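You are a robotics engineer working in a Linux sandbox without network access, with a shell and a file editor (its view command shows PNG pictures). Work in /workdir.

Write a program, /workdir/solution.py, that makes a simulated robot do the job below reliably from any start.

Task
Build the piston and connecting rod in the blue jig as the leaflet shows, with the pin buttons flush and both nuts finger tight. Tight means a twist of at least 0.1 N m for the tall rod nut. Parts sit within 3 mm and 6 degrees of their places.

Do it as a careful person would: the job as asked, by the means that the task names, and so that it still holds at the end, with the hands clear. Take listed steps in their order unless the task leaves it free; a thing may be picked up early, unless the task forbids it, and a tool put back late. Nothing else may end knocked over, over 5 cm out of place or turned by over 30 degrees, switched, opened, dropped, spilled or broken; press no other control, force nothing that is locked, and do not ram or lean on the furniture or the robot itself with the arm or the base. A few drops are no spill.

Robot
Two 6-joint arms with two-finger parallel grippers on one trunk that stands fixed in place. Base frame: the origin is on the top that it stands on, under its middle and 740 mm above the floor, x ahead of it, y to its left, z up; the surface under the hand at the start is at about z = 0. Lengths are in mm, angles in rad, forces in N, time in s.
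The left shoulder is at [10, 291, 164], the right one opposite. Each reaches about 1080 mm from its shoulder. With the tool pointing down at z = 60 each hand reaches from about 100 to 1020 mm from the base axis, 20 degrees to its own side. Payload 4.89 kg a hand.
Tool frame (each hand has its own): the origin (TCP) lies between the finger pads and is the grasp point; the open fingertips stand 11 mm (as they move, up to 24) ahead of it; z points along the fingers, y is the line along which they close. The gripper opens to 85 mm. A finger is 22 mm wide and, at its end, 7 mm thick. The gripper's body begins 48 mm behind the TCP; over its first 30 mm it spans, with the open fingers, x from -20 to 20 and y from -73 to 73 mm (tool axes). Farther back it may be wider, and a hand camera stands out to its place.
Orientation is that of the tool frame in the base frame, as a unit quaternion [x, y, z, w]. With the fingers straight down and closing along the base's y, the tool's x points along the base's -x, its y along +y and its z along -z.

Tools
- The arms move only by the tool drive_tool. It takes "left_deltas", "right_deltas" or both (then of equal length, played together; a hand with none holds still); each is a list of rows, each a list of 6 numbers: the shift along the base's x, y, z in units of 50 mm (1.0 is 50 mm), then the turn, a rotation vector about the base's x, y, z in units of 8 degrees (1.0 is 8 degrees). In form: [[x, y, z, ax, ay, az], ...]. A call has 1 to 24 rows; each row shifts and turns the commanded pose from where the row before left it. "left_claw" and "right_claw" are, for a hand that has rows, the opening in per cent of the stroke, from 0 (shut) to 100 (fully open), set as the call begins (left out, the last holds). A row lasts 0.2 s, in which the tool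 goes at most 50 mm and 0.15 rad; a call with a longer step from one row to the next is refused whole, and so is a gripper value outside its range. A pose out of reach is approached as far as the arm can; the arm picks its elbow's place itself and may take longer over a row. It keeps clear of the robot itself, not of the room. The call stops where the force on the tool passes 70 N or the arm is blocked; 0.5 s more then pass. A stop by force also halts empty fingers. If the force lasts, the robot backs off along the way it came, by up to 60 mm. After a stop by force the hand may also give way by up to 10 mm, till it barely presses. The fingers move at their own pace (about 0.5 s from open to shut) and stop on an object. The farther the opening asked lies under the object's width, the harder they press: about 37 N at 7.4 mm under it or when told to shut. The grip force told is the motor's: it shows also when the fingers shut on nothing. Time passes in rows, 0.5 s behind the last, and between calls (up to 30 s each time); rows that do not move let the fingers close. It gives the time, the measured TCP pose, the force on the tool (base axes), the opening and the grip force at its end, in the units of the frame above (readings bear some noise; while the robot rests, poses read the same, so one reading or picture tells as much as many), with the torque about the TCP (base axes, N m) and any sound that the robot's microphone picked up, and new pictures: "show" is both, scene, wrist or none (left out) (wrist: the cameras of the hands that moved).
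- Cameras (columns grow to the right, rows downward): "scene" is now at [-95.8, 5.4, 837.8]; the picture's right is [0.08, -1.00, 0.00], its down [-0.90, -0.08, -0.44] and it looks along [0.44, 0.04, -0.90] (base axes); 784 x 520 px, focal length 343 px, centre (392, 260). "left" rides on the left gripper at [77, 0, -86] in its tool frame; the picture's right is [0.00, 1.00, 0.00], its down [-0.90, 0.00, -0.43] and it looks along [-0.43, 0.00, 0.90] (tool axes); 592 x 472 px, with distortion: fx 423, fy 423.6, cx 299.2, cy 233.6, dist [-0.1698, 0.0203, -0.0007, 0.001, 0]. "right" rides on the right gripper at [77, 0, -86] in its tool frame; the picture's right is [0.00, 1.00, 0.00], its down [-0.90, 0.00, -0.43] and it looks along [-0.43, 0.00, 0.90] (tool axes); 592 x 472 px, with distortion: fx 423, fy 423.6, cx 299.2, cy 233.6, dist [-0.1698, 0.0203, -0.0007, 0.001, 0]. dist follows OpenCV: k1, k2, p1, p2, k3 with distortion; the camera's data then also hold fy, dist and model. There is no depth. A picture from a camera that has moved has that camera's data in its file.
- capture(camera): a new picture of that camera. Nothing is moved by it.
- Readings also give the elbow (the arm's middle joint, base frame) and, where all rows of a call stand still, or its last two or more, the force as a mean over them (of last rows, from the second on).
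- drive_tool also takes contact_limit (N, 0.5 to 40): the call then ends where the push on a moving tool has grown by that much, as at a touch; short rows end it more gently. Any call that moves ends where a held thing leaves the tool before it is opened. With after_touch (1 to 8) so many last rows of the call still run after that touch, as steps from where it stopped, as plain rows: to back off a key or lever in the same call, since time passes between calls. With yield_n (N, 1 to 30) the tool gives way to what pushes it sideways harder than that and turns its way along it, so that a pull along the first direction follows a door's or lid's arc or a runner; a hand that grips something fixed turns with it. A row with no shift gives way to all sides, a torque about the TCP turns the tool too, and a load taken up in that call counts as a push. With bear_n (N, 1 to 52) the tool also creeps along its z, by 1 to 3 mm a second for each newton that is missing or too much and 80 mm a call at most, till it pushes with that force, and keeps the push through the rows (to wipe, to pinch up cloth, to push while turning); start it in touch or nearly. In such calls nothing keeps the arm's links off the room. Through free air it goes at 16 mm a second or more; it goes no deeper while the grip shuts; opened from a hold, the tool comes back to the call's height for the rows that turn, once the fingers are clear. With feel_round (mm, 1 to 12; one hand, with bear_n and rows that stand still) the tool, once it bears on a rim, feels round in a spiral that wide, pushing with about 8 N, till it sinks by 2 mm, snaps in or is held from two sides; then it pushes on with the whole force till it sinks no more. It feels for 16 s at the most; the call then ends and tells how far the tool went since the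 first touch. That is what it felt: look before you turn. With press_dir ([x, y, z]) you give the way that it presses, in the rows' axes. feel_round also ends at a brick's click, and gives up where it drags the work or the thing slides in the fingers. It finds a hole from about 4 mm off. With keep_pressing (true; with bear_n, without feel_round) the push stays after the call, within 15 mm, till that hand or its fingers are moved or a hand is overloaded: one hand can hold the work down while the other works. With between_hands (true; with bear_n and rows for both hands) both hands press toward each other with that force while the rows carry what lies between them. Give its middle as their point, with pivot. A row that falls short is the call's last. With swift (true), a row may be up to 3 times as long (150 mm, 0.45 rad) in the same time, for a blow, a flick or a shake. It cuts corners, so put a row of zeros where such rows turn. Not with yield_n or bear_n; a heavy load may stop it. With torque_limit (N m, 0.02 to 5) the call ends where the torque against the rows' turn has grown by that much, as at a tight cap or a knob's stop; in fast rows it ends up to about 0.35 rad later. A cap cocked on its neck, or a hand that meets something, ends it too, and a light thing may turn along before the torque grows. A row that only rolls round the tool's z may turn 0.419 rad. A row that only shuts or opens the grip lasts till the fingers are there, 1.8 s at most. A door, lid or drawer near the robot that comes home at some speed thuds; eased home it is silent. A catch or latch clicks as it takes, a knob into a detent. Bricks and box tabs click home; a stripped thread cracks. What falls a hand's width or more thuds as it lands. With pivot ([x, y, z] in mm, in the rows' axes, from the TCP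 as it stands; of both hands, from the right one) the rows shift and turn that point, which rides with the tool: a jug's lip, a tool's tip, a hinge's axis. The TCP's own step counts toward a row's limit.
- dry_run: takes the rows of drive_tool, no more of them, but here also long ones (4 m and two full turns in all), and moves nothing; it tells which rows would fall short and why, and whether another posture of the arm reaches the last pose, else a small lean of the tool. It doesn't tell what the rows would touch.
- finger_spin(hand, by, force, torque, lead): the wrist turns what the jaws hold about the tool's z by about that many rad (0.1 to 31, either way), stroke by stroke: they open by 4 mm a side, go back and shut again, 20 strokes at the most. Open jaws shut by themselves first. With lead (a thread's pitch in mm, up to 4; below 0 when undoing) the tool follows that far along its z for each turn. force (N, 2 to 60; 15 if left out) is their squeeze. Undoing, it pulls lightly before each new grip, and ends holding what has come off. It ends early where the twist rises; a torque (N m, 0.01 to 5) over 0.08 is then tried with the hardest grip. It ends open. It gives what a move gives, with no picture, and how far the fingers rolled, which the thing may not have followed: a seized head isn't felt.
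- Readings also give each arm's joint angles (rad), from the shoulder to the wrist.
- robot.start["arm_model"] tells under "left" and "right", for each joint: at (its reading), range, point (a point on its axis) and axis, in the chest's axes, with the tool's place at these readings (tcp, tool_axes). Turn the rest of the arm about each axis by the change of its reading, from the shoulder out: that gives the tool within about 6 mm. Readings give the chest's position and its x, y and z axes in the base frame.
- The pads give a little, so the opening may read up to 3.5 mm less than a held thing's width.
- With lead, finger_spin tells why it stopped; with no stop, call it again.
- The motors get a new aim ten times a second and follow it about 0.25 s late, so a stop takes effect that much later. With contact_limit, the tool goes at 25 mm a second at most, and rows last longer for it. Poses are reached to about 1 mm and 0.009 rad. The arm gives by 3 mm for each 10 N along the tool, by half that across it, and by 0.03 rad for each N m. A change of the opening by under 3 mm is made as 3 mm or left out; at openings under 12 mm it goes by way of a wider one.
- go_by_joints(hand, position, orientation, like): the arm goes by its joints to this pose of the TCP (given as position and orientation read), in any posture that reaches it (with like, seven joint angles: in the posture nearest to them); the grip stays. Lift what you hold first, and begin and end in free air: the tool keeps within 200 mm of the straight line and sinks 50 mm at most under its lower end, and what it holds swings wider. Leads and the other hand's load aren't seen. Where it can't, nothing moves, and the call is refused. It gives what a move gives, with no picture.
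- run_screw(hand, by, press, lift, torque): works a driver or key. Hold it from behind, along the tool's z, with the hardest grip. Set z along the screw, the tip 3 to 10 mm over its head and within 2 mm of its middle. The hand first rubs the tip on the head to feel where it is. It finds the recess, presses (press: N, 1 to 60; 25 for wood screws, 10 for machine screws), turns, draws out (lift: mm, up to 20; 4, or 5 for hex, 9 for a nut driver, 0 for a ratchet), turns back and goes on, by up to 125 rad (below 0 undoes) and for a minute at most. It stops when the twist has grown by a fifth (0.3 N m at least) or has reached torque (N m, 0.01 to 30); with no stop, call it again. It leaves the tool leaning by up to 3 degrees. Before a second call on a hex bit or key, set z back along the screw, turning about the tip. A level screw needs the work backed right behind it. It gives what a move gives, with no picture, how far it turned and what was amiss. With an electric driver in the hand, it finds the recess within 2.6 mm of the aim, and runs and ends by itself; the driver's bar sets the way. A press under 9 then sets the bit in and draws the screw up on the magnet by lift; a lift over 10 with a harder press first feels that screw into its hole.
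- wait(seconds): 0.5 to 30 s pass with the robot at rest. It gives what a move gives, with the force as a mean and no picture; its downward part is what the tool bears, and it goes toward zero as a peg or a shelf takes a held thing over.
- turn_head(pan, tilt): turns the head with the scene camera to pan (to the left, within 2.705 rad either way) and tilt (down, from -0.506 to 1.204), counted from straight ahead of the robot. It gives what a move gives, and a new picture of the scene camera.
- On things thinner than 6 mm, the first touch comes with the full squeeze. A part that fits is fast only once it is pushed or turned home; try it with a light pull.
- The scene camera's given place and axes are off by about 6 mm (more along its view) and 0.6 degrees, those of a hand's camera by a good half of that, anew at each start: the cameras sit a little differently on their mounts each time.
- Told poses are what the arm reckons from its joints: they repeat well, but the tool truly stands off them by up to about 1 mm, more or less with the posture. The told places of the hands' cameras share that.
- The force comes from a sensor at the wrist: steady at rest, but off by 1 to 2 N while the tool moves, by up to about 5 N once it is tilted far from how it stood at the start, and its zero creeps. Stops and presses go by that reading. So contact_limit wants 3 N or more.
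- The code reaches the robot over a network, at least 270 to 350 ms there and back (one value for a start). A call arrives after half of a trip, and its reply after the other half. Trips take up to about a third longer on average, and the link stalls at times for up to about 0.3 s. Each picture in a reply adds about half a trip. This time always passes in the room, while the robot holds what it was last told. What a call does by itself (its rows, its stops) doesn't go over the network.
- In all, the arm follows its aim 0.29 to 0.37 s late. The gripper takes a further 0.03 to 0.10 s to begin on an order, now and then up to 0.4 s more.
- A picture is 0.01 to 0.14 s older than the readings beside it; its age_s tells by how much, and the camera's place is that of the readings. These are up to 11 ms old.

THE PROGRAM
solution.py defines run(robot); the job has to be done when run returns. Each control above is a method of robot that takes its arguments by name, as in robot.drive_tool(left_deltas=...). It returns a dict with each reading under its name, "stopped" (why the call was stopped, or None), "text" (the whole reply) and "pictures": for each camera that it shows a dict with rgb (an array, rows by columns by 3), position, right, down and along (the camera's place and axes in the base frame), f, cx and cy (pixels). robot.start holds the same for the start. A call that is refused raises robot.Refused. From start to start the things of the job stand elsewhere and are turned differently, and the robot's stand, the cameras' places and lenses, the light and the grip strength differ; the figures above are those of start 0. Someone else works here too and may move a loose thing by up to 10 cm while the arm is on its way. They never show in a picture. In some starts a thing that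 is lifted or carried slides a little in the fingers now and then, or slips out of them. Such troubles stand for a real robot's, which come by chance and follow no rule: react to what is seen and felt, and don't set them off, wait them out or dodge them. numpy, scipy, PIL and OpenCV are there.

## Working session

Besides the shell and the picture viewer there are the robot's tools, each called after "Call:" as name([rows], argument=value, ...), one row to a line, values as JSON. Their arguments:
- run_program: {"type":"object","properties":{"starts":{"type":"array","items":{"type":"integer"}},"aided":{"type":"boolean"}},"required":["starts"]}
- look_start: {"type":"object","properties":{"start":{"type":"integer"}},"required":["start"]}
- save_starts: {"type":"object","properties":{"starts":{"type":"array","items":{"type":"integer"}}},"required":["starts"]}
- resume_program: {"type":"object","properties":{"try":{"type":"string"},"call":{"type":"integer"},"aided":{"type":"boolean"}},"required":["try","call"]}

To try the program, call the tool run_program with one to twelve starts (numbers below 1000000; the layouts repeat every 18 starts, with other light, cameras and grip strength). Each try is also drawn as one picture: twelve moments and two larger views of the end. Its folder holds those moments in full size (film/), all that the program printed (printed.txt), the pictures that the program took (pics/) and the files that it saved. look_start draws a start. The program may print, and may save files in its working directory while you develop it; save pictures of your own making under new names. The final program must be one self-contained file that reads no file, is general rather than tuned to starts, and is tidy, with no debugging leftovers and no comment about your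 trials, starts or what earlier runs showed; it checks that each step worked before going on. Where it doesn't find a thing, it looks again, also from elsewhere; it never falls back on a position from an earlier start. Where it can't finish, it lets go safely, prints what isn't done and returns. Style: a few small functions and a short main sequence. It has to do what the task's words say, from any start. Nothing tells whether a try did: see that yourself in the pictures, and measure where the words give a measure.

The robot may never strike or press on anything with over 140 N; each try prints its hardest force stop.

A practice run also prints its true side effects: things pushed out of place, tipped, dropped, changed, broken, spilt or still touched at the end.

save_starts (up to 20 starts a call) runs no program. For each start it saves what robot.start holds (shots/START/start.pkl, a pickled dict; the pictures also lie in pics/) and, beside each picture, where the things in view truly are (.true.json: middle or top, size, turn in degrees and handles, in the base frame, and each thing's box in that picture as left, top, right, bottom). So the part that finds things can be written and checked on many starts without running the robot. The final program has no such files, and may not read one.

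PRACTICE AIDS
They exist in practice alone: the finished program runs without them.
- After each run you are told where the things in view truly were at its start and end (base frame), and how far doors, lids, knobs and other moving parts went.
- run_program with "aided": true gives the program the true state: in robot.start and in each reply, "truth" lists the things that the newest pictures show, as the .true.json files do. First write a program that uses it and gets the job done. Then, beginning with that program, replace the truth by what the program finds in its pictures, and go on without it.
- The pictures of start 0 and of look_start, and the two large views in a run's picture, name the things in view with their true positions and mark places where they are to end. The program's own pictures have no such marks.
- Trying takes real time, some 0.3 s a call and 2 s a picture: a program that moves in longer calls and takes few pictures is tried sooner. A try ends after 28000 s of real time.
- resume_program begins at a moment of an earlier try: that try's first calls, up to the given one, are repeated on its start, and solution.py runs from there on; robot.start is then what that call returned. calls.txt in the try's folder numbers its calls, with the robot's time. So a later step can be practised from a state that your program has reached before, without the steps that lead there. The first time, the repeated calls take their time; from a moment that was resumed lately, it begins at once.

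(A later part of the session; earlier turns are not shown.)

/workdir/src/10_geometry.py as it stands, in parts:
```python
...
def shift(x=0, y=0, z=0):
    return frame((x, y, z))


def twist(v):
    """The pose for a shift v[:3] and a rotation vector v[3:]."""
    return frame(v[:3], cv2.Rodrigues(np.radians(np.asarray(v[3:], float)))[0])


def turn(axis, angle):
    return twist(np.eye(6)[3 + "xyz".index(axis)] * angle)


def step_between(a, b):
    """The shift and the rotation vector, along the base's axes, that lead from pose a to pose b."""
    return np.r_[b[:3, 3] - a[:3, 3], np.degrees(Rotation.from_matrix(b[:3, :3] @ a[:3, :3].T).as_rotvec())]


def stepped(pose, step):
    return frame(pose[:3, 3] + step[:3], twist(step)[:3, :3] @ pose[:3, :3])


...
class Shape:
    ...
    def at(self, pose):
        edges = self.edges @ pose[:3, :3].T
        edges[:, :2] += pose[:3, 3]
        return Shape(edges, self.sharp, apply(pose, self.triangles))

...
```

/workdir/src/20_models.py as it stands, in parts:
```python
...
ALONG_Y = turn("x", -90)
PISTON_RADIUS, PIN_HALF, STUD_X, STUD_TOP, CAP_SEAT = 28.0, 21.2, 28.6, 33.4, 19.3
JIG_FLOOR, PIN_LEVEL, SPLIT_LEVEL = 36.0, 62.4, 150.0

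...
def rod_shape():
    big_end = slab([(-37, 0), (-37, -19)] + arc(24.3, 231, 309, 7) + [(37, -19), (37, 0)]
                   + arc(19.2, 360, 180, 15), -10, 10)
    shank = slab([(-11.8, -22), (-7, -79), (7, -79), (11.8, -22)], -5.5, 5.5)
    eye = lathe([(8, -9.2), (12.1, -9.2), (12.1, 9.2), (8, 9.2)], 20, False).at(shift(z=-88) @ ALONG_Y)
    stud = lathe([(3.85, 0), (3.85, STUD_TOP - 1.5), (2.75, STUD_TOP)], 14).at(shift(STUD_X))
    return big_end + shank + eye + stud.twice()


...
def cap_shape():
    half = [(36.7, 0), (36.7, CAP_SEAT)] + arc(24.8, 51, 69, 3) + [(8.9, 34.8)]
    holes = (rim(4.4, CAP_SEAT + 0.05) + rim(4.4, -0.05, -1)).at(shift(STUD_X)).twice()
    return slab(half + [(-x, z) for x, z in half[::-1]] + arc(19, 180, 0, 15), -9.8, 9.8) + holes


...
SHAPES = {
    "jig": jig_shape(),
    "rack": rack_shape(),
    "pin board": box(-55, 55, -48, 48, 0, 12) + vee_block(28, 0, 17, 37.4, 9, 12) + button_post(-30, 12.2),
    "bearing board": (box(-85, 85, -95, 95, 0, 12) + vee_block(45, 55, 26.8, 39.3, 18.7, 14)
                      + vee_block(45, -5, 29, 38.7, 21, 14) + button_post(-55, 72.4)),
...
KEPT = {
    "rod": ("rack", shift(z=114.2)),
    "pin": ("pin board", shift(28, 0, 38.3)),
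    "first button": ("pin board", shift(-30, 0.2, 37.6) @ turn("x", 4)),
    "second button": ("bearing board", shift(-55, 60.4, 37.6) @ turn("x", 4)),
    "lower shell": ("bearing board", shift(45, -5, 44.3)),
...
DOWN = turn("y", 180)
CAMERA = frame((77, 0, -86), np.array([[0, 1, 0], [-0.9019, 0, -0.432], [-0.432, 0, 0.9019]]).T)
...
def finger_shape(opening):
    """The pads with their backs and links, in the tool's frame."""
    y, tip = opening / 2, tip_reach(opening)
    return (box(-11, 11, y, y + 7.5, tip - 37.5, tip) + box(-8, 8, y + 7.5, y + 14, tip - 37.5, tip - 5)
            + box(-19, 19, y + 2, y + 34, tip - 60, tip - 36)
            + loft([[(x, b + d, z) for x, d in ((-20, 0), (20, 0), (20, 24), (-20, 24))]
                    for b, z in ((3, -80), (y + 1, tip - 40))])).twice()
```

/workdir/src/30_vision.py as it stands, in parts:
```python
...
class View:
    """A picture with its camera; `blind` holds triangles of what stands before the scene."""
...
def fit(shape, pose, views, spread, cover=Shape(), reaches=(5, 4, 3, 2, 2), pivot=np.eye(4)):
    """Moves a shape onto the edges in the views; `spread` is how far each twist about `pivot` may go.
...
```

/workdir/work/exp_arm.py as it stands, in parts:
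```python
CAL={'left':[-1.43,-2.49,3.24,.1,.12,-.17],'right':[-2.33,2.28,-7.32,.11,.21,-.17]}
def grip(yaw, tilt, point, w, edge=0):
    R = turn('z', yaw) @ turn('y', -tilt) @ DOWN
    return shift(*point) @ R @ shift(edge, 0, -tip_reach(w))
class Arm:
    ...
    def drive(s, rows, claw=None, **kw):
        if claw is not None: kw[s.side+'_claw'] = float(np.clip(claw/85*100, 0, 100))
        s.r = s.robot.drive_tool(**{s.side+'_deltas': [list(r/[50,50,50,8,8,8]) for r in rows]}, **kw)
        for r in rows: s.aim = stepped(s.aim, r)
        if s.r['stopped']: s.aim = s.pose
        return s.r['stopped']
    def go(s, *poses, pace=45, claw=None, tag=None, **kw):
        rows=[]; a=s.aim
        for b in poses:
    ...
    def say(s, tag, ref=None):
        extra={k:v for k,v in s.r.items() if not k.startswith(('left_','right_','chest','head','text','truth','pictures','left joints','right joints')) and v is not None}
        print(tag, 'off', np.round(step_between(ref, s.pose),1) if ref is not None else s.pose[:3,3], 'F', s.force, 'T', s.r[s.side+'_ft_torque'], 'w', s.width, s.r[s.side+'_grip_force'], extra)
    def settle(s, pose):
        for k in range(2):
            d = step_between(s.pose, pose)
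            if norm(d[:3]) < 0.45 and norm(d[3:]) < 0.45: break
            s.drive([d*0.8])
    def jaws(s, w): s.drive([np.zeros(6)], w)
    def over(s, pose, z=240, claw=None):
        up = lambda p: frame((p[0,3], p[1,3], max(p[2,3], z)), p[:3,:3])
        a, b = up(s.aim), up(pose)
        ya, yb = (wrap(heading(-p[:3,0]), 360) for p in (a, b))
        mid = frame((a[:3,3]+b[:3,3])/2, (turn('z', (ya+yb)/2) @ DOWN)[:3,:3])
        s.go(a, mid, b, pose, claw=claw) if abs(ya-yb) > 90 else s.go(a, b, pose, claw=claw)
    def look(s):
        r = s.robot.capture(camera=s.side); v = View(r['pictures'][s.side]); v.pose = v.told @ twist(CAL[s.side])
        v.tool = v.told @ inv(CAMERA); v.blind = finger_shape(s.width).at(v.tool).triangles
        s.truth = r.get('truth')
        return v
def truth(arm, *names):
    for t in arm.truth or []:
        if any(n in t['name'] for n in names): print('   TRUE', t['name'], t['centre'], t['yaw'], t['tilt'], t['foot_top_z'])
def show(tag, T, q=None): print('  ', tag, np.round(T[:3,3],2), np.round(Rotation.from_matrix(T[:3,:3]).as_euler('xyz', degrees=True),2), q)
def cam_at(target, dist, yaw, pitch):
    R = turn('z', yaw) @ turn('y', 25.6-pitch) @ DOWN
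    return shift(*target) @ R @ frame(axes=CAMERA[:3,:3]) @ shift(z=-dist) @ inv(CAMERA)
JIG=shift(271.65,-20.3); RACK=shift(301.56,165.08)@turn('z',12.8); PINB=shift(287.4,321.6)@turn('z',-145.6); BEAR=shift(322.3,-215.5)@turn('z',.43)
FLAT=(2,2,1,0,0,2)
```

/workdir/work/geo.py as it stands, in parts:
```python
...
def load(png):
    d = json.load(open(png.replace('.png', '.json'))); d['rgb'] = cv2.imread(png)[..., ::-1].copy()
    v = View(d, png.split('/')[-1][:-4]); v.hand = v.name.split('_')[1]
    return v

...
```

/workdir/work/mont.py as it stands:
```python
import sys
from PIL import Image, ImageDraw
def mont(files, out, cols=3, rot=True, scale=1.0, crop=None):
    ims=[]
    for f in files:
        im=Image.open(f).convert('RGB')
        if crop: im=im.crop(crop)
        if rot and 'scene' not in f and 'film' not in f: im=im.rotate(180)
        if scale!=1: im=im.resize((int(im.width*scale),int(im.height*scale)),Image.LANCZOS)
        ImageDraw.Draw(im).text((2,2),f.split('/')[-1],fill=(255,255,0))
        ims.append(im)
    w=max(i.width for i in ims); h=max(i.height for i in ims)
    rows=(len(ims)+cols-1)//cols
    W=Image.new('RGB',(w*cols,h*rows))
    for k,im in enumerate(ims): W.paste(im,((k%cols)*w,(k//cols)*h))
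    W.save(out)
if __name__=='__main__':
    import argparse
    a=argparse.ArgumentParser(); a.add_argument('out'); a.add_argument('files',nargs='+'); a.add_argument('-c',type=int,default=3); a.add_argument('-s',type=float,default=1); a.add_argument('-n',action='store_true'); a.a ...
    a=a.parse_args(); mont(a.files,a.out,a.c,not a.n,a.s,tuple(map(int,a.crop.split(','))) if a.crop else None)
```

Call:
run_program(starts=[0], aided=true)

```text
start 0: the program crashed; ended at 0 s after 0 calls; force stops 0; side effects: none; picture: runs/005_start0/film.png
truly, at the start (base frame, mm): new piston middle [457.0, 57.0, 24.0], turned 179.0 degrees; connecting rod middle [302.0, 165.0, 80.0], turned -77.0 degrees; gudgeon pin middle [264.0, 305.0, 38.0], turned -56.0 degrees; pin button middle [316.0, 332.0, 38.0], turned 124.0 degrees; bearing shell middle [368.0, -220.0, 32.0], turned -89.0 degrees; crankpin gauge middle [367.0, -160.0, 44.0], turned -89.0 degrees; bearing shell middle [368.0, -275.0, 24.0], turned -89.0 degrees; rod cap middle [179.0, -273.0, 18.0], turned -70.0 degrees; tall rod nut middle [254.0, -370.0, 8.0], turned 149.0 degrees; tall rod nut middle [442.0, -282.0, 8.0], turned 23.0 degrees; leaflet middle [642.0, 20.0, 133.0], turned -90.0 degrees; rod rack middle [302.0, 165.0, 51.0], turned -77.0 degrees; bearing board middle [323.0, -216.0, 24.0], turned -89.0 degrees
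truly, at the end (base frame, mm): new piston middle [457.0, 57.0, 24.0], turned 179.0 degrees; connecting rod middle [302.0, 165.0, 80.0], turned -77.0 degrees; gudgeon pin middle [264.0, 305.0, 38.0], turned -56.0 degrees; pin button middle [316.0, 332.0, 38.0], turned 124.0 degrees; bearing shell middle [368.0, -220.0, 32.0], turned -89.0 degrees; crankpin gauge middle [367.0, -160.0, 44.0], turned -89.0 degrees; bearing shell middle [368.0, -275.0, 24.0], turned -89.0 degrees; rod cap middle [179.0, -273.0, 18.0], turned -70.0 degrees; tall rod nut middle [254.0, -370.0, 8.0], turned 149.0 degrees; tall rod nut middle [442.0, -282.0, 8.0], turned 23.0 degrees; leaflet middle [642.0, 20.0, 133.0], turned -90.0 degrees; rod rack middle [302.0, 165.0, 51.0], turned -77.0 degrees; bearing board middle [323.0, -216.0, 24.0], turned -89.0 degrees
Traceback (most recent call last):
  File "solution.py", line 213, in <module>
    "leaflet": slab([(-96, 0), (96, 0), (56, 265)], -210, 210),
               ~~~~^^^^^^^^^^^^^^^^^^^^^^^^^^^^^^^^^^^^^^^^^^^
  File "solution.py", line 118, in slab
    return loft([[(x, y, z) for x, z in outline] for y in (y1, y0)])
  File "solution.py", line 97, in loft
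    triangles += [ring[t] for t in Delaunay(flat, qhull_options="QJ").simplices
                                   ~~~~~~~~^^^^^^^^^^^^^^^^^^^^^^^^^^
  File "scipy/spatial/_qhull.pyx", line 1889, in scipy.spatial._qhull.Delaunay.__init__
  File "scipy/spatial/_qhull.pyx", line 356, in scipy.spatial._qhull._Qhull.__init__
scipy.spatial._qhull.QhullError: QH6214 qhull input error: not enough points(3) to construct initial simplex (need 4)

While executing:  | qhull d QJ
Options selected for Qhull 2020.2.r 2020/08/31:
  run-id 1686770088  delaunay  Qbbound-last-qj  _maxoutside  0
```

```bash
cd /workdir; head -c 2500 runs/005_start0/printed.txt; tail -1 runs/005_start0/calls.txt; P=runs/005_start0/pics; python3 work/mont.py work/m.png $(ls $P/*left.png | tail -n +2) -c 5 -s 0.7
```

```text
Traceback (most recent call last):
  File "solution.py", line 213, in <module>
    "leaflet": slab([(-96, 0), (96, 0), (56, 265)], -210, 210),
               ~~~~^^^^^^^^^^^^^^^^^^^^^^^^^^^^^^^^^^^^^^^^^^^
  File "solution.py", line 118, in slab
    return loft([[(x, y, z) for x, z in outline] for y in (y1, y0)])
  File "solution.py", line 97, in loft
    triangles += [ring[t] for t in Delaunay(flat, qhull_options="QJ").simplices
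                                   ~~~~~~~~^^^^^^^^^^^^^^^^^^^^^^^^^^
  File "scipy/spatial/_qhull.pyx", line 1889, in scipy.spatial._qhull.Delaunay.__init__
  File "scipy/spatial/_qhull.pyx", line 356, in scipy.spatial._qhull._Qhull.__init__
scipy.spatial._qhull.QhullError: QH6214 qhull input error: not enough points(3) to construct initial simplex (need 4)

While executing:  | qhull d QJ
Options selected for Qhull 2020.2.r 2020/08/31:
  run-id 1686770088  delaunay  Qbbound-last-qj  _maxoutside  0
tail: cannot open 'runs/005_start0/calls.txt' for reading: No such file or directory
usage: mont.py [-h] [-c C] [-s S] [-n] [--crop CROP] out files [files ...]
mont.py: error: the following arguments are required: files
```

View /workdir/work/m.png

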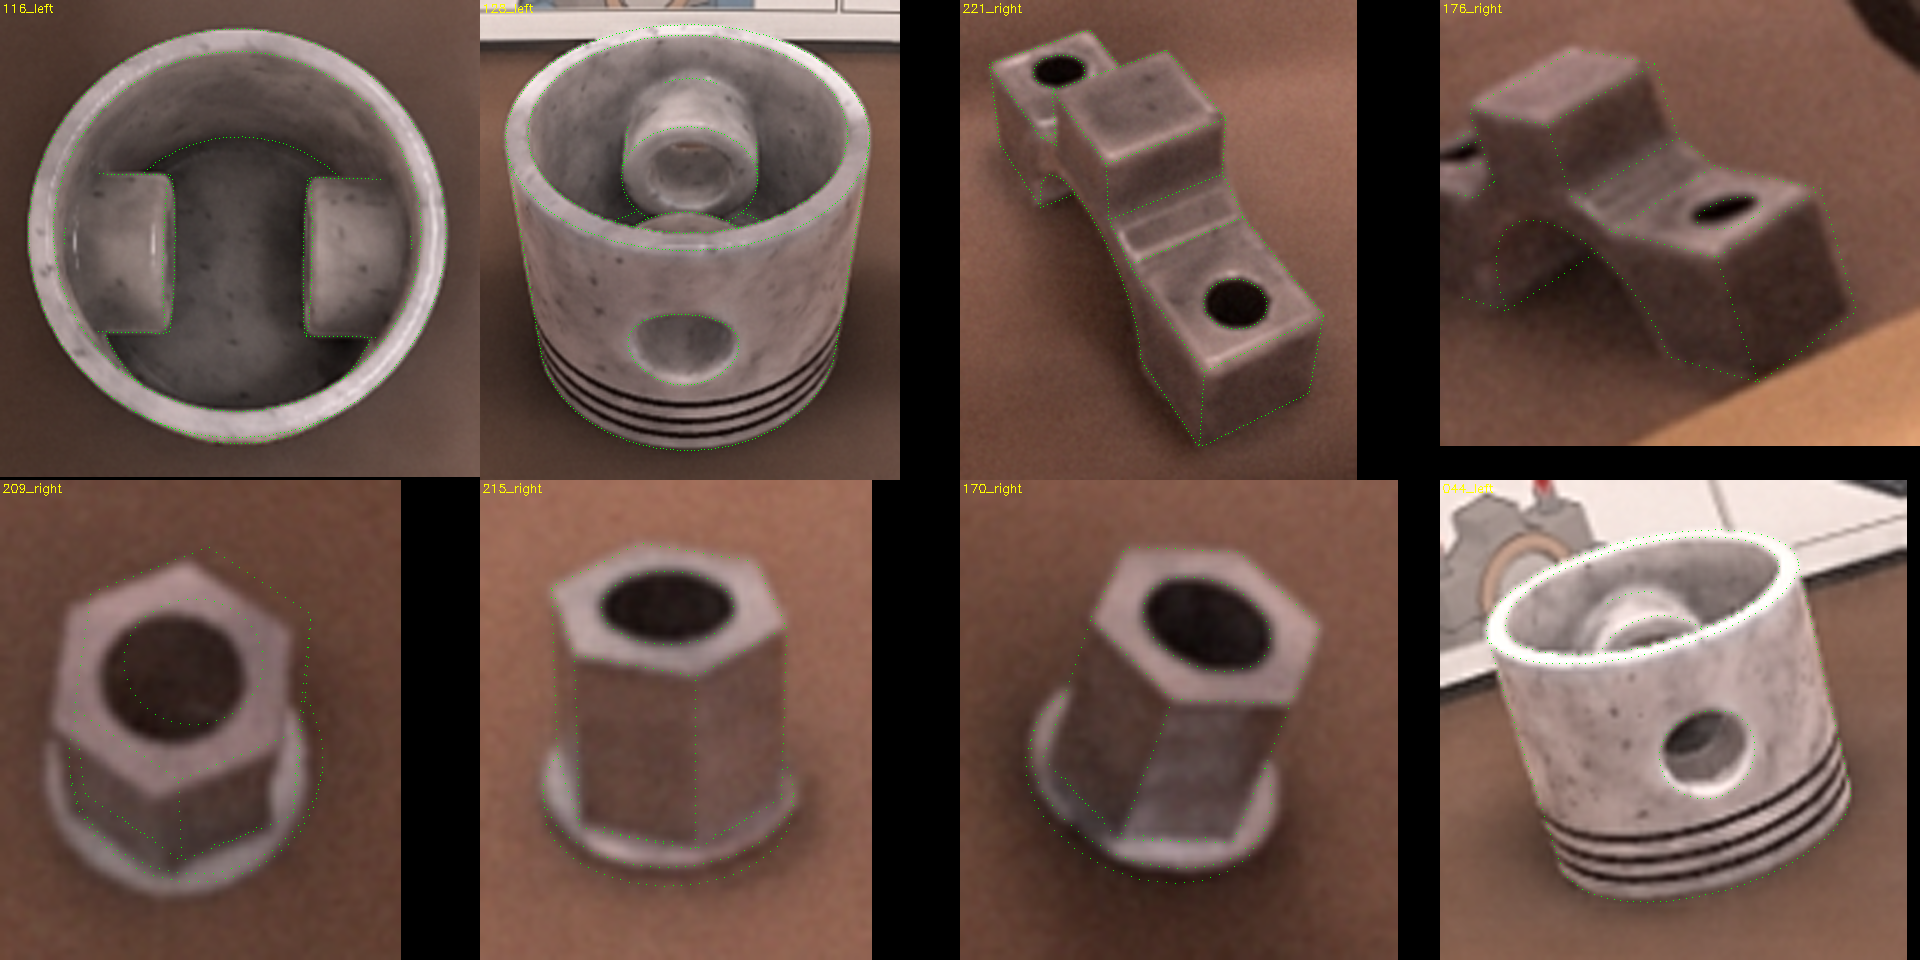

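```bash
cd /workdir/src; sed -i 's/slab(\[(-96, 0), (96, 0), (56, 265)\], -210, 210)/slab([(-96, 0), (96, 0), (60, 265), (56, 265)], -210, 210)/' 20_models.py; cat 10_geometry.py 20_models.py 30_vision.py ../work/exp_arm.py ../work/exp1.py > ../solution.py; cd ..; python3 - <<'EOF'
from solution import *
import json,time
d=json.load(open('runs/003_start0/pics/008_left.json')); d['rgb']=cv2.imread('runs/003_start0/pics/008_left.png')[...,::-1]
v=View(d); v.pose=v.told@twist(CAL['left']); v.blind=finger_shape(85).at(v.told@inv(CAMERA)).triangles
t=time.time(); T,q=fit(SHAPES['jig'],JIG@shift(1,1),[v],FLAT); show('jig',T,q); print(time.time()-t)
print(grip(90,15,(0,-8.5,-4),14,11).round(2)); print(cam_at((457,57,30),190,0,15).round(2))
EOF
```

```text
   jig [271.41 -20.35   0.45] [-0.   -0.   -0.06] 0.7901515960693359
0.10408711433410645
[[ -0.    -1.     0.    -0.  ]
 [ -0.97   0.     0.26 -25.46]
 [ -0.26   0.    -0.97  16.8 ]
 [  0.     0.     0.     1.  ]]
[[-9.8000e-01  0.0000e+00 -1.8000e-01  4.6771e+02]
 [ 0.0000e+00  1.0000e+00  0.0000e+00  5.7000e+01]
 [ 1.8000e-01  0.0000e+00 -9.8000e-01  1.1484e+02]
 [ 0.0000e+00  0.0000e+00  0.0000e+00  1.0000e+00]]
```

Call:
run_program(starts=[0], aided=true)

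```text
start 0: the program crashed; ended at 62 s after 38 calls; force stops 0; side effects: none; picture: runs/006_start0/film.png
truly, at the start (base frame, mm): new piston middle [457.0, 57.0, 24.0], turned 179.0 degrees; connecting rod middle [302.0, 165.0, 80.0], turned -77.0 degrees; gudgeon pin middle [264.0, 305.0, 38.0], turned -56.0 degrees; pin button middle [316.0, 332.0, 38.0], turned 124.0 degrees; bearing shell middle [368.0, -220.0, 32.0], turned -89.0 degrees; crankpin gauge middle [367.0, -160.0, 44.0], turned -89.0 degrees; bearing shell middle [368.0, -275.0, 24.0], turned -89.0 degrees; rod cap middle [179.0, -273.0, 18.0], turned -70.0 degrees; tall rod nut middle [254.0, -370.0, 8.0], turned 149.0 degrees; tall rod nut middle [442.0, -282.0, 8.0], turned 23.0 degrees; leaflet middle [642.0, 20.0, 133.0], turned -90.0 degrees; rod rack middle [302.0, 165.0, 51.0], turned -77.0 degrees; bearing board middle [323.0, -216.0, 24.0], turned -89.0 degrees
truly, at the end (base frame, mm): new piston middle [272.0, -20.0, 60.0], turned -90.0 degrees; connecting rod middle [272.0, -20.0, 117.0], turned -90.0 degrees; gudgeon pin middle [264.0, 305.0, 38.0], turned -56.0 degrees; pin button middle [316.0, 332.0, 38.0], turned 124.0 degrees; bearing shell middle [368.0, -220.0, 32.0], turned -89.0 degrees; crankpin gauge middle [367.0, -160.0, 44.0], turned -89.0 degrees; bearing shell middle [368.0, -275.0, 24.0], turned -89.0 degrees; rod cap middle [179.0, -273.0, 18.0], turned -70.0 degrees; tall rod nut middle [254.0, -370.0, 8.0], turned 149.0 degrees; tall rod nut middle [442.0, -282.0, 8.0], turned 23.0 degrees; pin board middle [287.0, 321.0, 24.0], turned -56.0 degrees; rod rack middle [302.0, 165.0, 51.0], turned -77.0 degrees; bearing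 board middle [323.0, -216.0, 24.0], turned -89.0 degrees
0.1 -0.  -0.4] F [ 0.4 -0.1  1.5] T [0.08, 0.11, 0.02] w 56.1 36.6 {'stopped': "stopped in row 5 (left hand): the force on the tool changed by as much as was asked; the commanded pose now lies on the row's line, as far along as the tool got", 't': 26.1, 'stopped in row 5 (left hand)': "the force on the tool changed by as much as was asked; the commanded pose now lies on the row's line, as far along as the tool got"}
   TRUE new piston [272.0, -20.0, 60.0] -90.0 0 [36.0, 84.0]
   rod [301.49 164.72 114.85] [ 0.    0.   12.87] 0.8249354958534241
gripped off [ 0.2  0.7  0.1 -0.   0.2 -0. ] F [ 0.8  0.5 -0.2] T [-0.07, 0.12, 0.0] w 73.9 36.7 {'t': 39.6}
   in hand [ 0.44  0.06 -0.6 ] [ 0.01 -0.18  0.07] 0.7174617052078247
   jig [271.88 -20.41   0.38] [-0.   -0.   -0.03] 0.6929753422737122
   piston in jig [ 0.04 -0.2  36.38] [-0.   -0.   -0.36] 0.8027911186218262
down off [-0.5  0.1  4.8  0.1  0.1  0.1] F [ 0.2  0.  -1.2] T [-0.01, 0.02, 0.04] w 73.9 36.8 {'stopped': "stopped in row 16 (left hand): the force on the tool changed by as much as was asked; the commanded pose now lies on the row's line, as far along as the tool got", 't': 53.3, 'stopped in row 16 (left hand)': "the force on the tool changed by as much as was asked; the commanded pose now lies on the row's line, as far along as the tool got"}
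   TRUE new piston [272.0, -20.0, 60.0] -90.0 0 [36.0, 84.0]
   TRUE connecting rod [272.0, -20.0, 117.0] -90.0 0 [51.0, 184.0]
   pin [264.28 304.72  38.32] [  -0.     -0.   -145.51] 0.8283002376556396
Traceback (most recent call last):
  File "solution.py", line 477, in run
    L.go(P@g, pace=20); L.settle(P@g); L.jaws(0); L.say('gripped',P@g)
                        ~~~~~~~~^^^^^
  File "solution.py", line 427, in settle
    s.drive([d*0.8])
    ~~~~~~~^^^^^^^^^
  File "solution.py", line 407, in drive
    s.r = s.robot.drive_tool(**{s.side+'_deltas': [list(r/[50,50,50,8,8,8]) for r in rows]}, **kw)
          ~~~~~~~~~~~~~~~~~~^^^^^^^^^^^^^^^^^^^^^^^^^^^^^^^^^^^^^^^^^^^^^^^^^^^^^^^^^^^^^^^^^^^^^^
Refused: row 1 steps farther than a row can; nothing moved
```

```bash
cd /workdir; head -c 1200 runs/006_start0/printed.txt; tail -1 runs/006_start0/calls.txt; P=runs/006_start0/pics; python3 work/mont.py work/m.png $(ls $P/*left.png | tail -n +2) -c 5 -s 0.7
```

```text
   jig [271.06 -20.49   0.34] [-0.   -0.   -0.07] 0.7637820243835449
   piston [457.63  55.84   0.97] [  0.     0.   -91.18] 0.8617228269577026
gripped off [-0.2 -0.   0.2  0.2 -0.3  0. ] F [0.1 0.4 0.4] T [-0.04, 0.02, 0.01] w 56.1 36.4 {'t': 15.2}
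   in hand [-0.1   0.21 -0.7 ] [-0.32 -0.4   0.41] 0.7284367680549622
down off [ 0.3 -0.3  3.7  0.1 -0.  -0.4] F [ 0.4 -0.1  1.5] T [0.08, 0.11, 0.02] w 56.1 36.6 {'stopped': "stopped in row 5 (left hand): the force on the tool changed by as much as was asked; the commanded pose now lies on the row's line, as far along as the tool got", 't': 26.1, 'stopped in row 5 (left hand)': "the force on the tool changed by as much as was asked; the commanded pose now lies on the row's line, as far along as the tool got"}
   TRUE new piston [272.0, -20.0, 60.0] -90.0 0 [36.0, 84.0]
   rod [301.49 164.72 114.85] [ 0.    0.   12.87] 0.8249354958534241
gripped off [ 0.2  0.7  0.1 -0.   0.2 -0. ] F [ 0.8  0.5 -0.2] T [-0.07, 0.12, 0.0] w 73.9 36.7 {'t': 39.6}
   in hand [ 0.44  0.06 -0.6 ] [ 0.01 -0.18  0.07] 0.7174617052078247
   jig [271.88 -20.41   0.38] [-0.   -0.   -0.03] 0.6929753422737122
   piston in jig [ 0.04 -0.2  36.38] [-0.   -0.   -0.36] 37 61.7 s drive_tool
```

View /workdir/work/m.png

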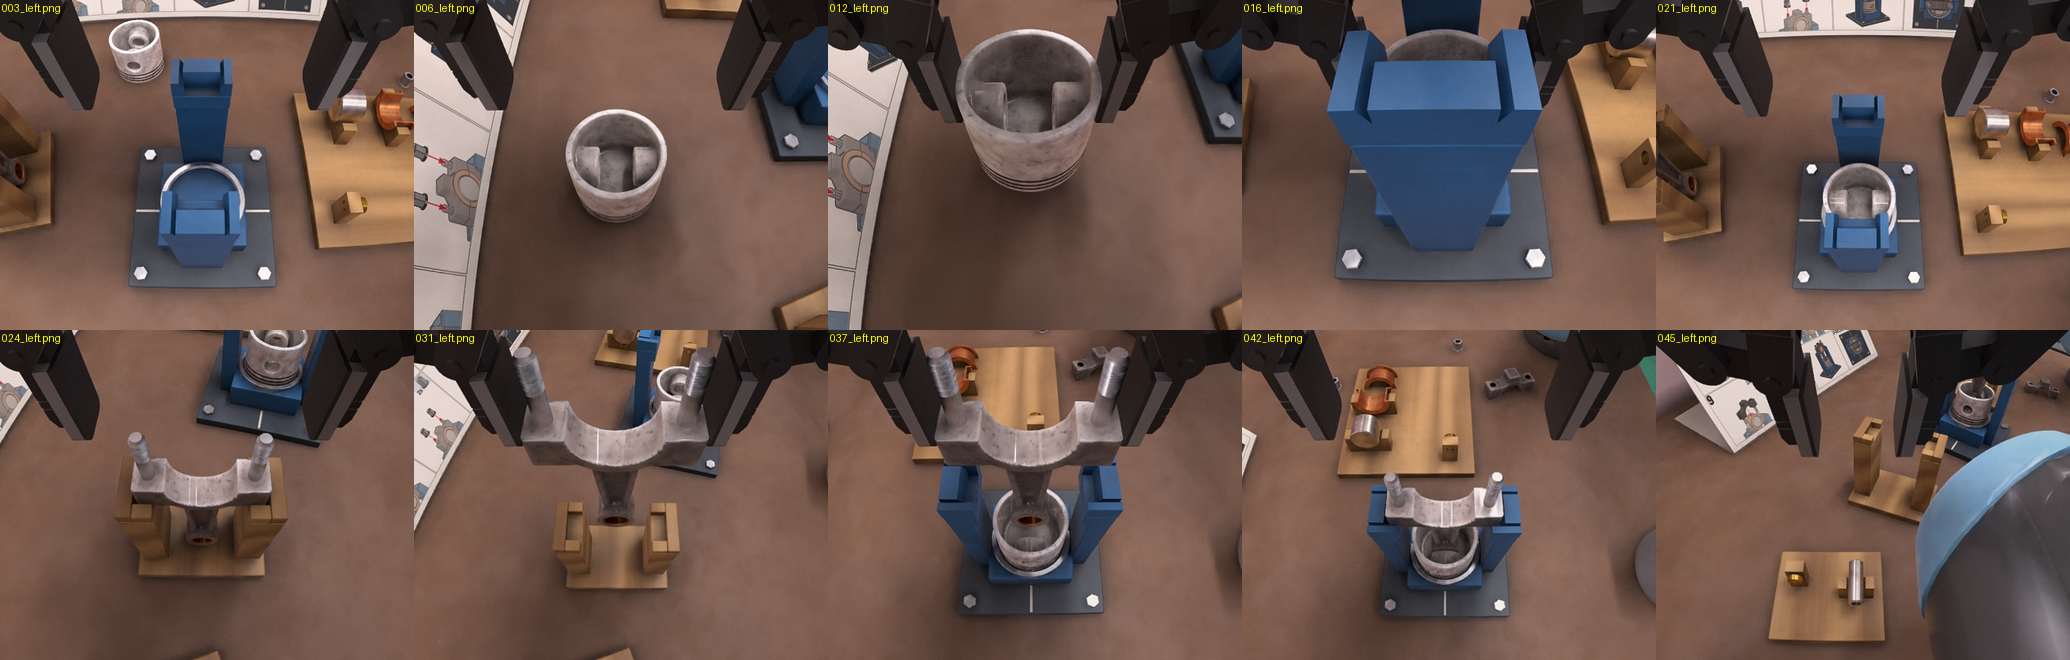

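```bash
cd /workdir/src
sed -i 's/JIG_FLOOR, PIN_LEVEL, SPLIT_LEVEL = 36.0, 62.4, 150.0/JIG_FLOOR, PIN_LEVEL, SPLIT_LEVEL = 36.0, 62.9, 151.0/; s/26\.5/26.9/g; s/28.6, 33.4, 19.3/28.6, 33.2, 19.8/; s/(-37, -19)\] + arc(24.3, 231, 309, 7) + \[(37, -19)/(-37, -19.8)] + arc(24.5, 234, 306, 7) + [(37, -19.8)/; s/shift(z=114.2)/shift(z=114.5)/; s/arc(24.8, 51, 69, 3)/arc(24.8, 53, 69, 3)/' 20_models.py
sed -i "s/and v is not None}/and v is not None and not k.startswith('stopped in')}; extra={k:str(v)[:60] for k,v in extra.items()}/" ../work/exp_arm.py
sed -n 30,37p ../runs/006_start0/calls.txt
cat > ../work/exp2.py <<'EOF'
built=SHAPES['piston'].at(shift(z=36))+SHAPES['rod'].at(shift(z=151))
def run(robot):
    L, R = Arm(robot,'left'), Arm(robot,'right')
    R.go(shift(400,-450,330)@DOWN)
    j2=shift(271.88,-20.41,0.2)
    g=grip(90,15,(0,-8.5,-4),14,11); P=PINB@KEPT['pin'][1]@turn('z',180)
    L.over(shift(z=40)@P@g, claw=32); v=L.look(); P,q=fit(SHAPES['pin'],P,[v],(2,2,1,0,0,2),SHAPES['pin board'].at(PINB)); show('pin',P,q)
    L.go(P@g, pace=20); L.settle(P@g); L.jaws(0); L.say('gripped',P@g)
    L.go(shift(z=40)@P@g, pace=25); v=L.look(); Q,q=fit(SHAPES['pin'],v.tool@inv(g),[v],(2,2,2,2,0,2)); show('in hand',inv(v.tool@inv(g))@Q,q)
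    S=j2@turn('z',180)@shift(z=PIN_LEVEL)
    L.over(S@shift(y=-28-21.2-12)@g); L.settle(S@shift(y=-28-21.2-12)@g); v=L.look()
    j3,q=fit(SHAPES['jig']+built,j2,[v],FLAT,SHAPES['pin'].at(v.tool@inv(g))); show('jig',j3,q)
    S=j3@turn('z',180)@shift(z=PIN_LEVEL)
    L.go(S@shift(y=-28-21.2-3)@g); L.settle(S@shift(y=-28-21.2-3)@g); L.say('before',S@g); L.look()
    for y in (-44,-38,-32,-26,-21):
        st=L.go(S@shift(y=y)@g, pace=1.5, contact_limit=10); L.say('in',S@g)
        if st: break
    L.look(); truth(L,'piston','connecting','gudgeon')
    L.jaws(26); L.go(S@shift(y=-48)@g); L.look(); truth(L,'gudgeon')
    push=grip(90,15,(0,0,-2),0,11)
    L.go(S@shift(y=-52)@push, claw=0); L.jaws(0); L.settle(S@shift(y=-52)@push); L.look()
    for y in (-40,-34,-30,-26):
        st=L.go(S@shift(y=y)@push, pace=1.5, contact_limit=10); L.say('push',S@push)
        if st: break
    L.go(S@shift(y=-50)@push, claw=30); L.look(); truth(L,'piston','connecting','gudgeon')
EOF
cat 10_geometry.py 20_models.py 30_vision.py ../work/exp_arm.py ../work/exp2.py > ../solution.py; cd ..; python3 -c "import solution"
```

```text
30 48.7 s capture
31 53.3 s drive_tool
32 54.7 s drive_tool
33 56.1 s drive_tool
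34 56.4 s capture
35 59.8 s drive_tool
36 60.2 s capture
37 61.7 s drive_tool
```

Call:
resume_program(try="006_start0", call=33, aided=true)

```text
start 0: the program ran to its end; ended at 119 s after 39 calls; force stops 0; side effects: none; picture: runs/007_start0/film.png
truly, at the start (base frame, mm): new piston middle [457.0, 57.0, 24.0], turned 179.0 degrees; connecting rod middle [302.0, 165.0, 80.0], turned -77.0 degrees; gudgeon pin middle [264.0, 305.0, 38.0], turned -56.0 degrees; pin button middle [316.0, 332.0, 38.0], turned 124.0 degrees; bearing shell middle [368.0, -220.0, 32.0], turned -89.0 degrees; crankpin gauge middle [367.0, -160.0, 44.0], turned -89.0 degrees; bearing shell middle [368.0, -275.0, 24.0], turned -89.0 degrees; rod cap middle [179.0, -273.0, 18.0], turned -70.0 degrees; tall rod nut middle [254.0, -370.0, 8.0], turned 149.0 degrees; tall rod nut middle [442.0, -282.0, 8.0], turned 23.0 degrees; leaflet middle [642.0, 20.0, 133.0], turned -90.0 degrees; rod rack middle [302.0, 165.0, 51.0], turned -77.0 degrees; bearing board middle [323.0, -216.0, 24.0], turned -89.0 degrees
truly, at the end (base frame, mm): new piston middle [272.0, -21.0, 60.0], turned -92.0 degrees; connecting rod middle [272.0, -20.0, 117.0], turned -90.0 degrees; gudgeon pin middle [272.0, -15.0, 63.0], turned 88.0 degrees; bearing shell middle [368.0, -220.0, 32.0], turned -89.0 degrees; crankpin gauge middle [367.0, -160.0, 44.0], turned -89.0 degrees; bearing shell middle [368.0, -275.0, 24.0], turned -89.0 degrees; rod cap middle [179.0, -273.0, 18.0], turned -70.0 degrees; tall rod nut middle [254.0, -370.0, 8.0], turned 149.0 degrees; tall rod nut middle [442.0, -282.0, 8.0], turned 23.0 degrees; rod rack middle [302.0, 165.0, 51.0], turned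 -77.0 degrees; bearing board middle [323.0, -216.0, 24.0], turned -89.0 degrees; pin board middle [287.0, 321.0, 24.0], turned -56.0 degrees; leaflet middle [642.0, 20.0, 133.0], turned -90.0 degrees
   pin [263.82 304.81  38.01] [-0.    0.   34.32] 0.7932783961296082
gripped off [-0.4 -0.8  0.9 -0.2 -0.2 -0.4] F [0.9 0.4 0.4] T [-0.08, 0.1, 0.04] w 13.9 36.9 {'t': '72.0'}
   in hand [-0.15  0.66  0.51] [ 0.13  0.   -0.86] 0.7136133909225464
   jig [271.71 -20.59   0.88] [-0.    0.   -0.08] 0.6212955117225647
before off [ 0.3 52.3  0.5  0.3  0.1  0.1] F [-0.2  0.3  0.1] T [-0.03, 0.0, 0.01] w 13.9 36.6 {'t': '89.6'}
in off [ 2.5 43.6  0.6 -0.1  0.2  0.1] F [-0.7  1.2 -0.5] T [-0.1, -0.02, 0.01] w 13.9 37.0 {'t': '92.5'}
in off [ 2.4 37.7  0.1 -0.1  0.2  0.1] F [-0.7  1.1 -0.1] T [-0.07, 0.01, -0.01] w 13.9 36.8 {'t': '94.5'}
in off [ 2.4 31.8  0.4 -0.1  0.1 -0.1] F [-1.3  1.2  0.3] T [-0.04, 0.02, -0.05] w 13.9 36.4 {'t': '96.3'}
in off [ 1.6 25.2  0.8  0.   0.1 -0.1] F [-1.6  1.2 -1.6] T [-0.05, 0.02, -0.03] w 13.9 36.2 {'t': '98.0'}
in off [ 1.7 21.1  0.2 -0.1  0.1 -0.1] F [-1.5  1.6 -0.1] T [-0.09, 0.07, -0.05] w 13.9 37.3 {'t': '99.8'}
   TRUE new piston [273.0, -20.0, 60.0] -93.0 0 [36.0, 85.0]
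   TRUE connecting rod [273.0, -20.0, 118.0] -90.0 1 [51.0, 185.0]
   TRUE gudgeon pin [274.0, -1.0, 63.0] 89.0 2 [56.0, 71.0]
   TRUE gudgeon pin [273.0, 0.0, 63.0] 87.0 0 [56.0, 70.0]
push off [ 1.5 39.6  1.1 -0.1  0.1 -0.1] F [-0.3  0.9  0.5] T [-0.09, -0.03, 0.02] w 0.0 29.6 {'t': '111.3'}
push off [ 2.1 33.8  1.4 -0.1  0.1 -0.1] F [-0.1  1.   0.6] T [-0.09, 0.0, 0.02] w 0.0 30.0 {'t': '113.1'}
push off [ 2.2 30.   1.2 -0.1  0.1 -0.1] F [-0.1  1.   0.3] T [-0.1, -0.01, 0.03] w 0.0 30.0 {'t': '114.6'}
push off [ 2.  25.7  1.1 -0.1  0.1 -0.1] F [-0.7  1.3  0.4] T [-0.1, -0.04, 0.05] w 0.0 26.2 {'t': '116.2'}
   TRUE new piston [272.0, -21.0, 60.0] -92.0 0 [36.0, 84.0]
   TRUE connecting rod [272.0, -20.0, 117.0] -90.0 0 [51.0, 184.0]
   TRUE gudgeon pin [272.0, -15.0, 63.0] 88.0 0 [56.0, 70.0]
```

```bash
cd /workdir/src
python3 - <<'EOF'
s=open('../work/exp_arm.py').read()
s=s.replace("""        if s.r['stopped']: s.aim = s.pose
""","""        if s.r['stopped']: s.aim = s.pose
        elif 'contact_limit' not in kw and 'bear_n' not in kw:
            d = step_between(s.aim, s.pose); s.aim = stepped(s.aim, d*(1 if norm(d[:3])>1.5 else 0.5))
""").replace("""            d = step_between(s.pose, pose)
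            if norm(d[:3]) < 0.45 and norm(d[3:]) < 0.45: break
            s.drive([d*0.8])""","""            d = step_between(s.pose, pose)
            if norm(d[:3]) < 0.6 and norm(d[3:]) < 0.5: break
            s.go(pose)""")
open('../work/exp_arm.py','w').write(s)
EOF
tail -2 ../runs/007_start0/calls.txt
cat > ../work/exp3.py <<'EOF'
built=SHAPES['piston'].at(shift(z=36))+SHAPES['rod'].at(shift(z=151))
def run(robot):
    L, R = Arm(robot,'left'), Arm(robot,'right')
    L.go(shift(z=200)@L.aim, shift(450,400,400)@DOWN, shift(450,700,450)@turn('z',30)@DOWN)
    j2=shift(271.6,-19.7,0.2)
    g=grip(90,15,(0,5.3,-2.5),14,11)
    for name,board,B,side in (('first button','pin board',PINB,180),('second button','bearing board',BEAR,0)):
        P=B@KEPT[name][1]@turn('x',-4)
        R.over(shift(z=35)@P@g, claw=30); v=R.look()
        B2,q=fit(SHAPES[board]+SHAPES['button'].at(KEPT[name][1]),B,[v],FLAT); show('board',B2,q); P=B2@KEPT[name][1]
        Q,q=fit(SHAPES['button'],P,[v],(.3,1,.3,0,0,0),SHAPES[board].at(B2)); show('button on board',inv(B2)@Q,q); P=P@turn('x',-4)
        R.go(P@g, pace=20); R.settle(P@g); R.jaws(0); R.say('gripped',P@g); R.look()
        R.go(P@shift(y=-18)@g, pace=3, contact_limit=15, tag='out'); R.go(shift(z=30)@R.aim); v=R.look(); truth(R,'button')
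        Q,q=fit(SHAPES['button'],v.tool@inv(g),[v],(.5,2,2,5,0,1)); show('in hand',inv(v.tool@inv(g))@Q,q)
        S=j2@turn('z',side)@shift(z=PIN_LEVEL)
        R.over(S@shift(y=-55)@g); R.settle(S@shift(y=-55)@g); v=R.look()
        j3,q=fit(SHAPES['jig']+built,j2,[v],FLAT,SHAPES['button'].at(v.tool@inv(g))); show('jig',j3,q)
        S=j3@turn('z',side)@shift(z=PIN_LEVEL)
        R.go(S@shift(y=-48)@g); R.settle(S@shift(y=-48)@g); R.say('before',S@g); R.look()
        for y in (-42,-36,-32,-30):
            st=R.go(S@shift(y=y)@g, pace=1.5, contact_limit=10); R.say('in',S@g)
            if st: break
        R.look(); truth(R,'piston','button','gudgeon')
        R.jaws(26); R.go(S@shift(y=-48)@g); R.look(); truth(R,'gudgeon','button')
        push=grip(90,15,(0,0,-2),0,11)
        R.go(S@shift(y=-42)@push, claw=0); R.jaws(0)
        for y in (-30,-28,-26,-24):
            st=R.go(S@shift(y=y)@push, pace=1.5, contact_limit=12); R.say('push',S@push)
            if st: break
        R.go(S@shift(y=-50)@push, claw=30); R.look(); truth(R,'piston','button','gudgeon')
EOF
cat 10_geometry.py 20_models.py 30_vision.py ../work/exp_arm.py ../work/exp3.py > ../solution.py; cd ..; python3 -c "import solution"
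```

```text
71 118.0 s drive_tool
72 118.3 s capture
```

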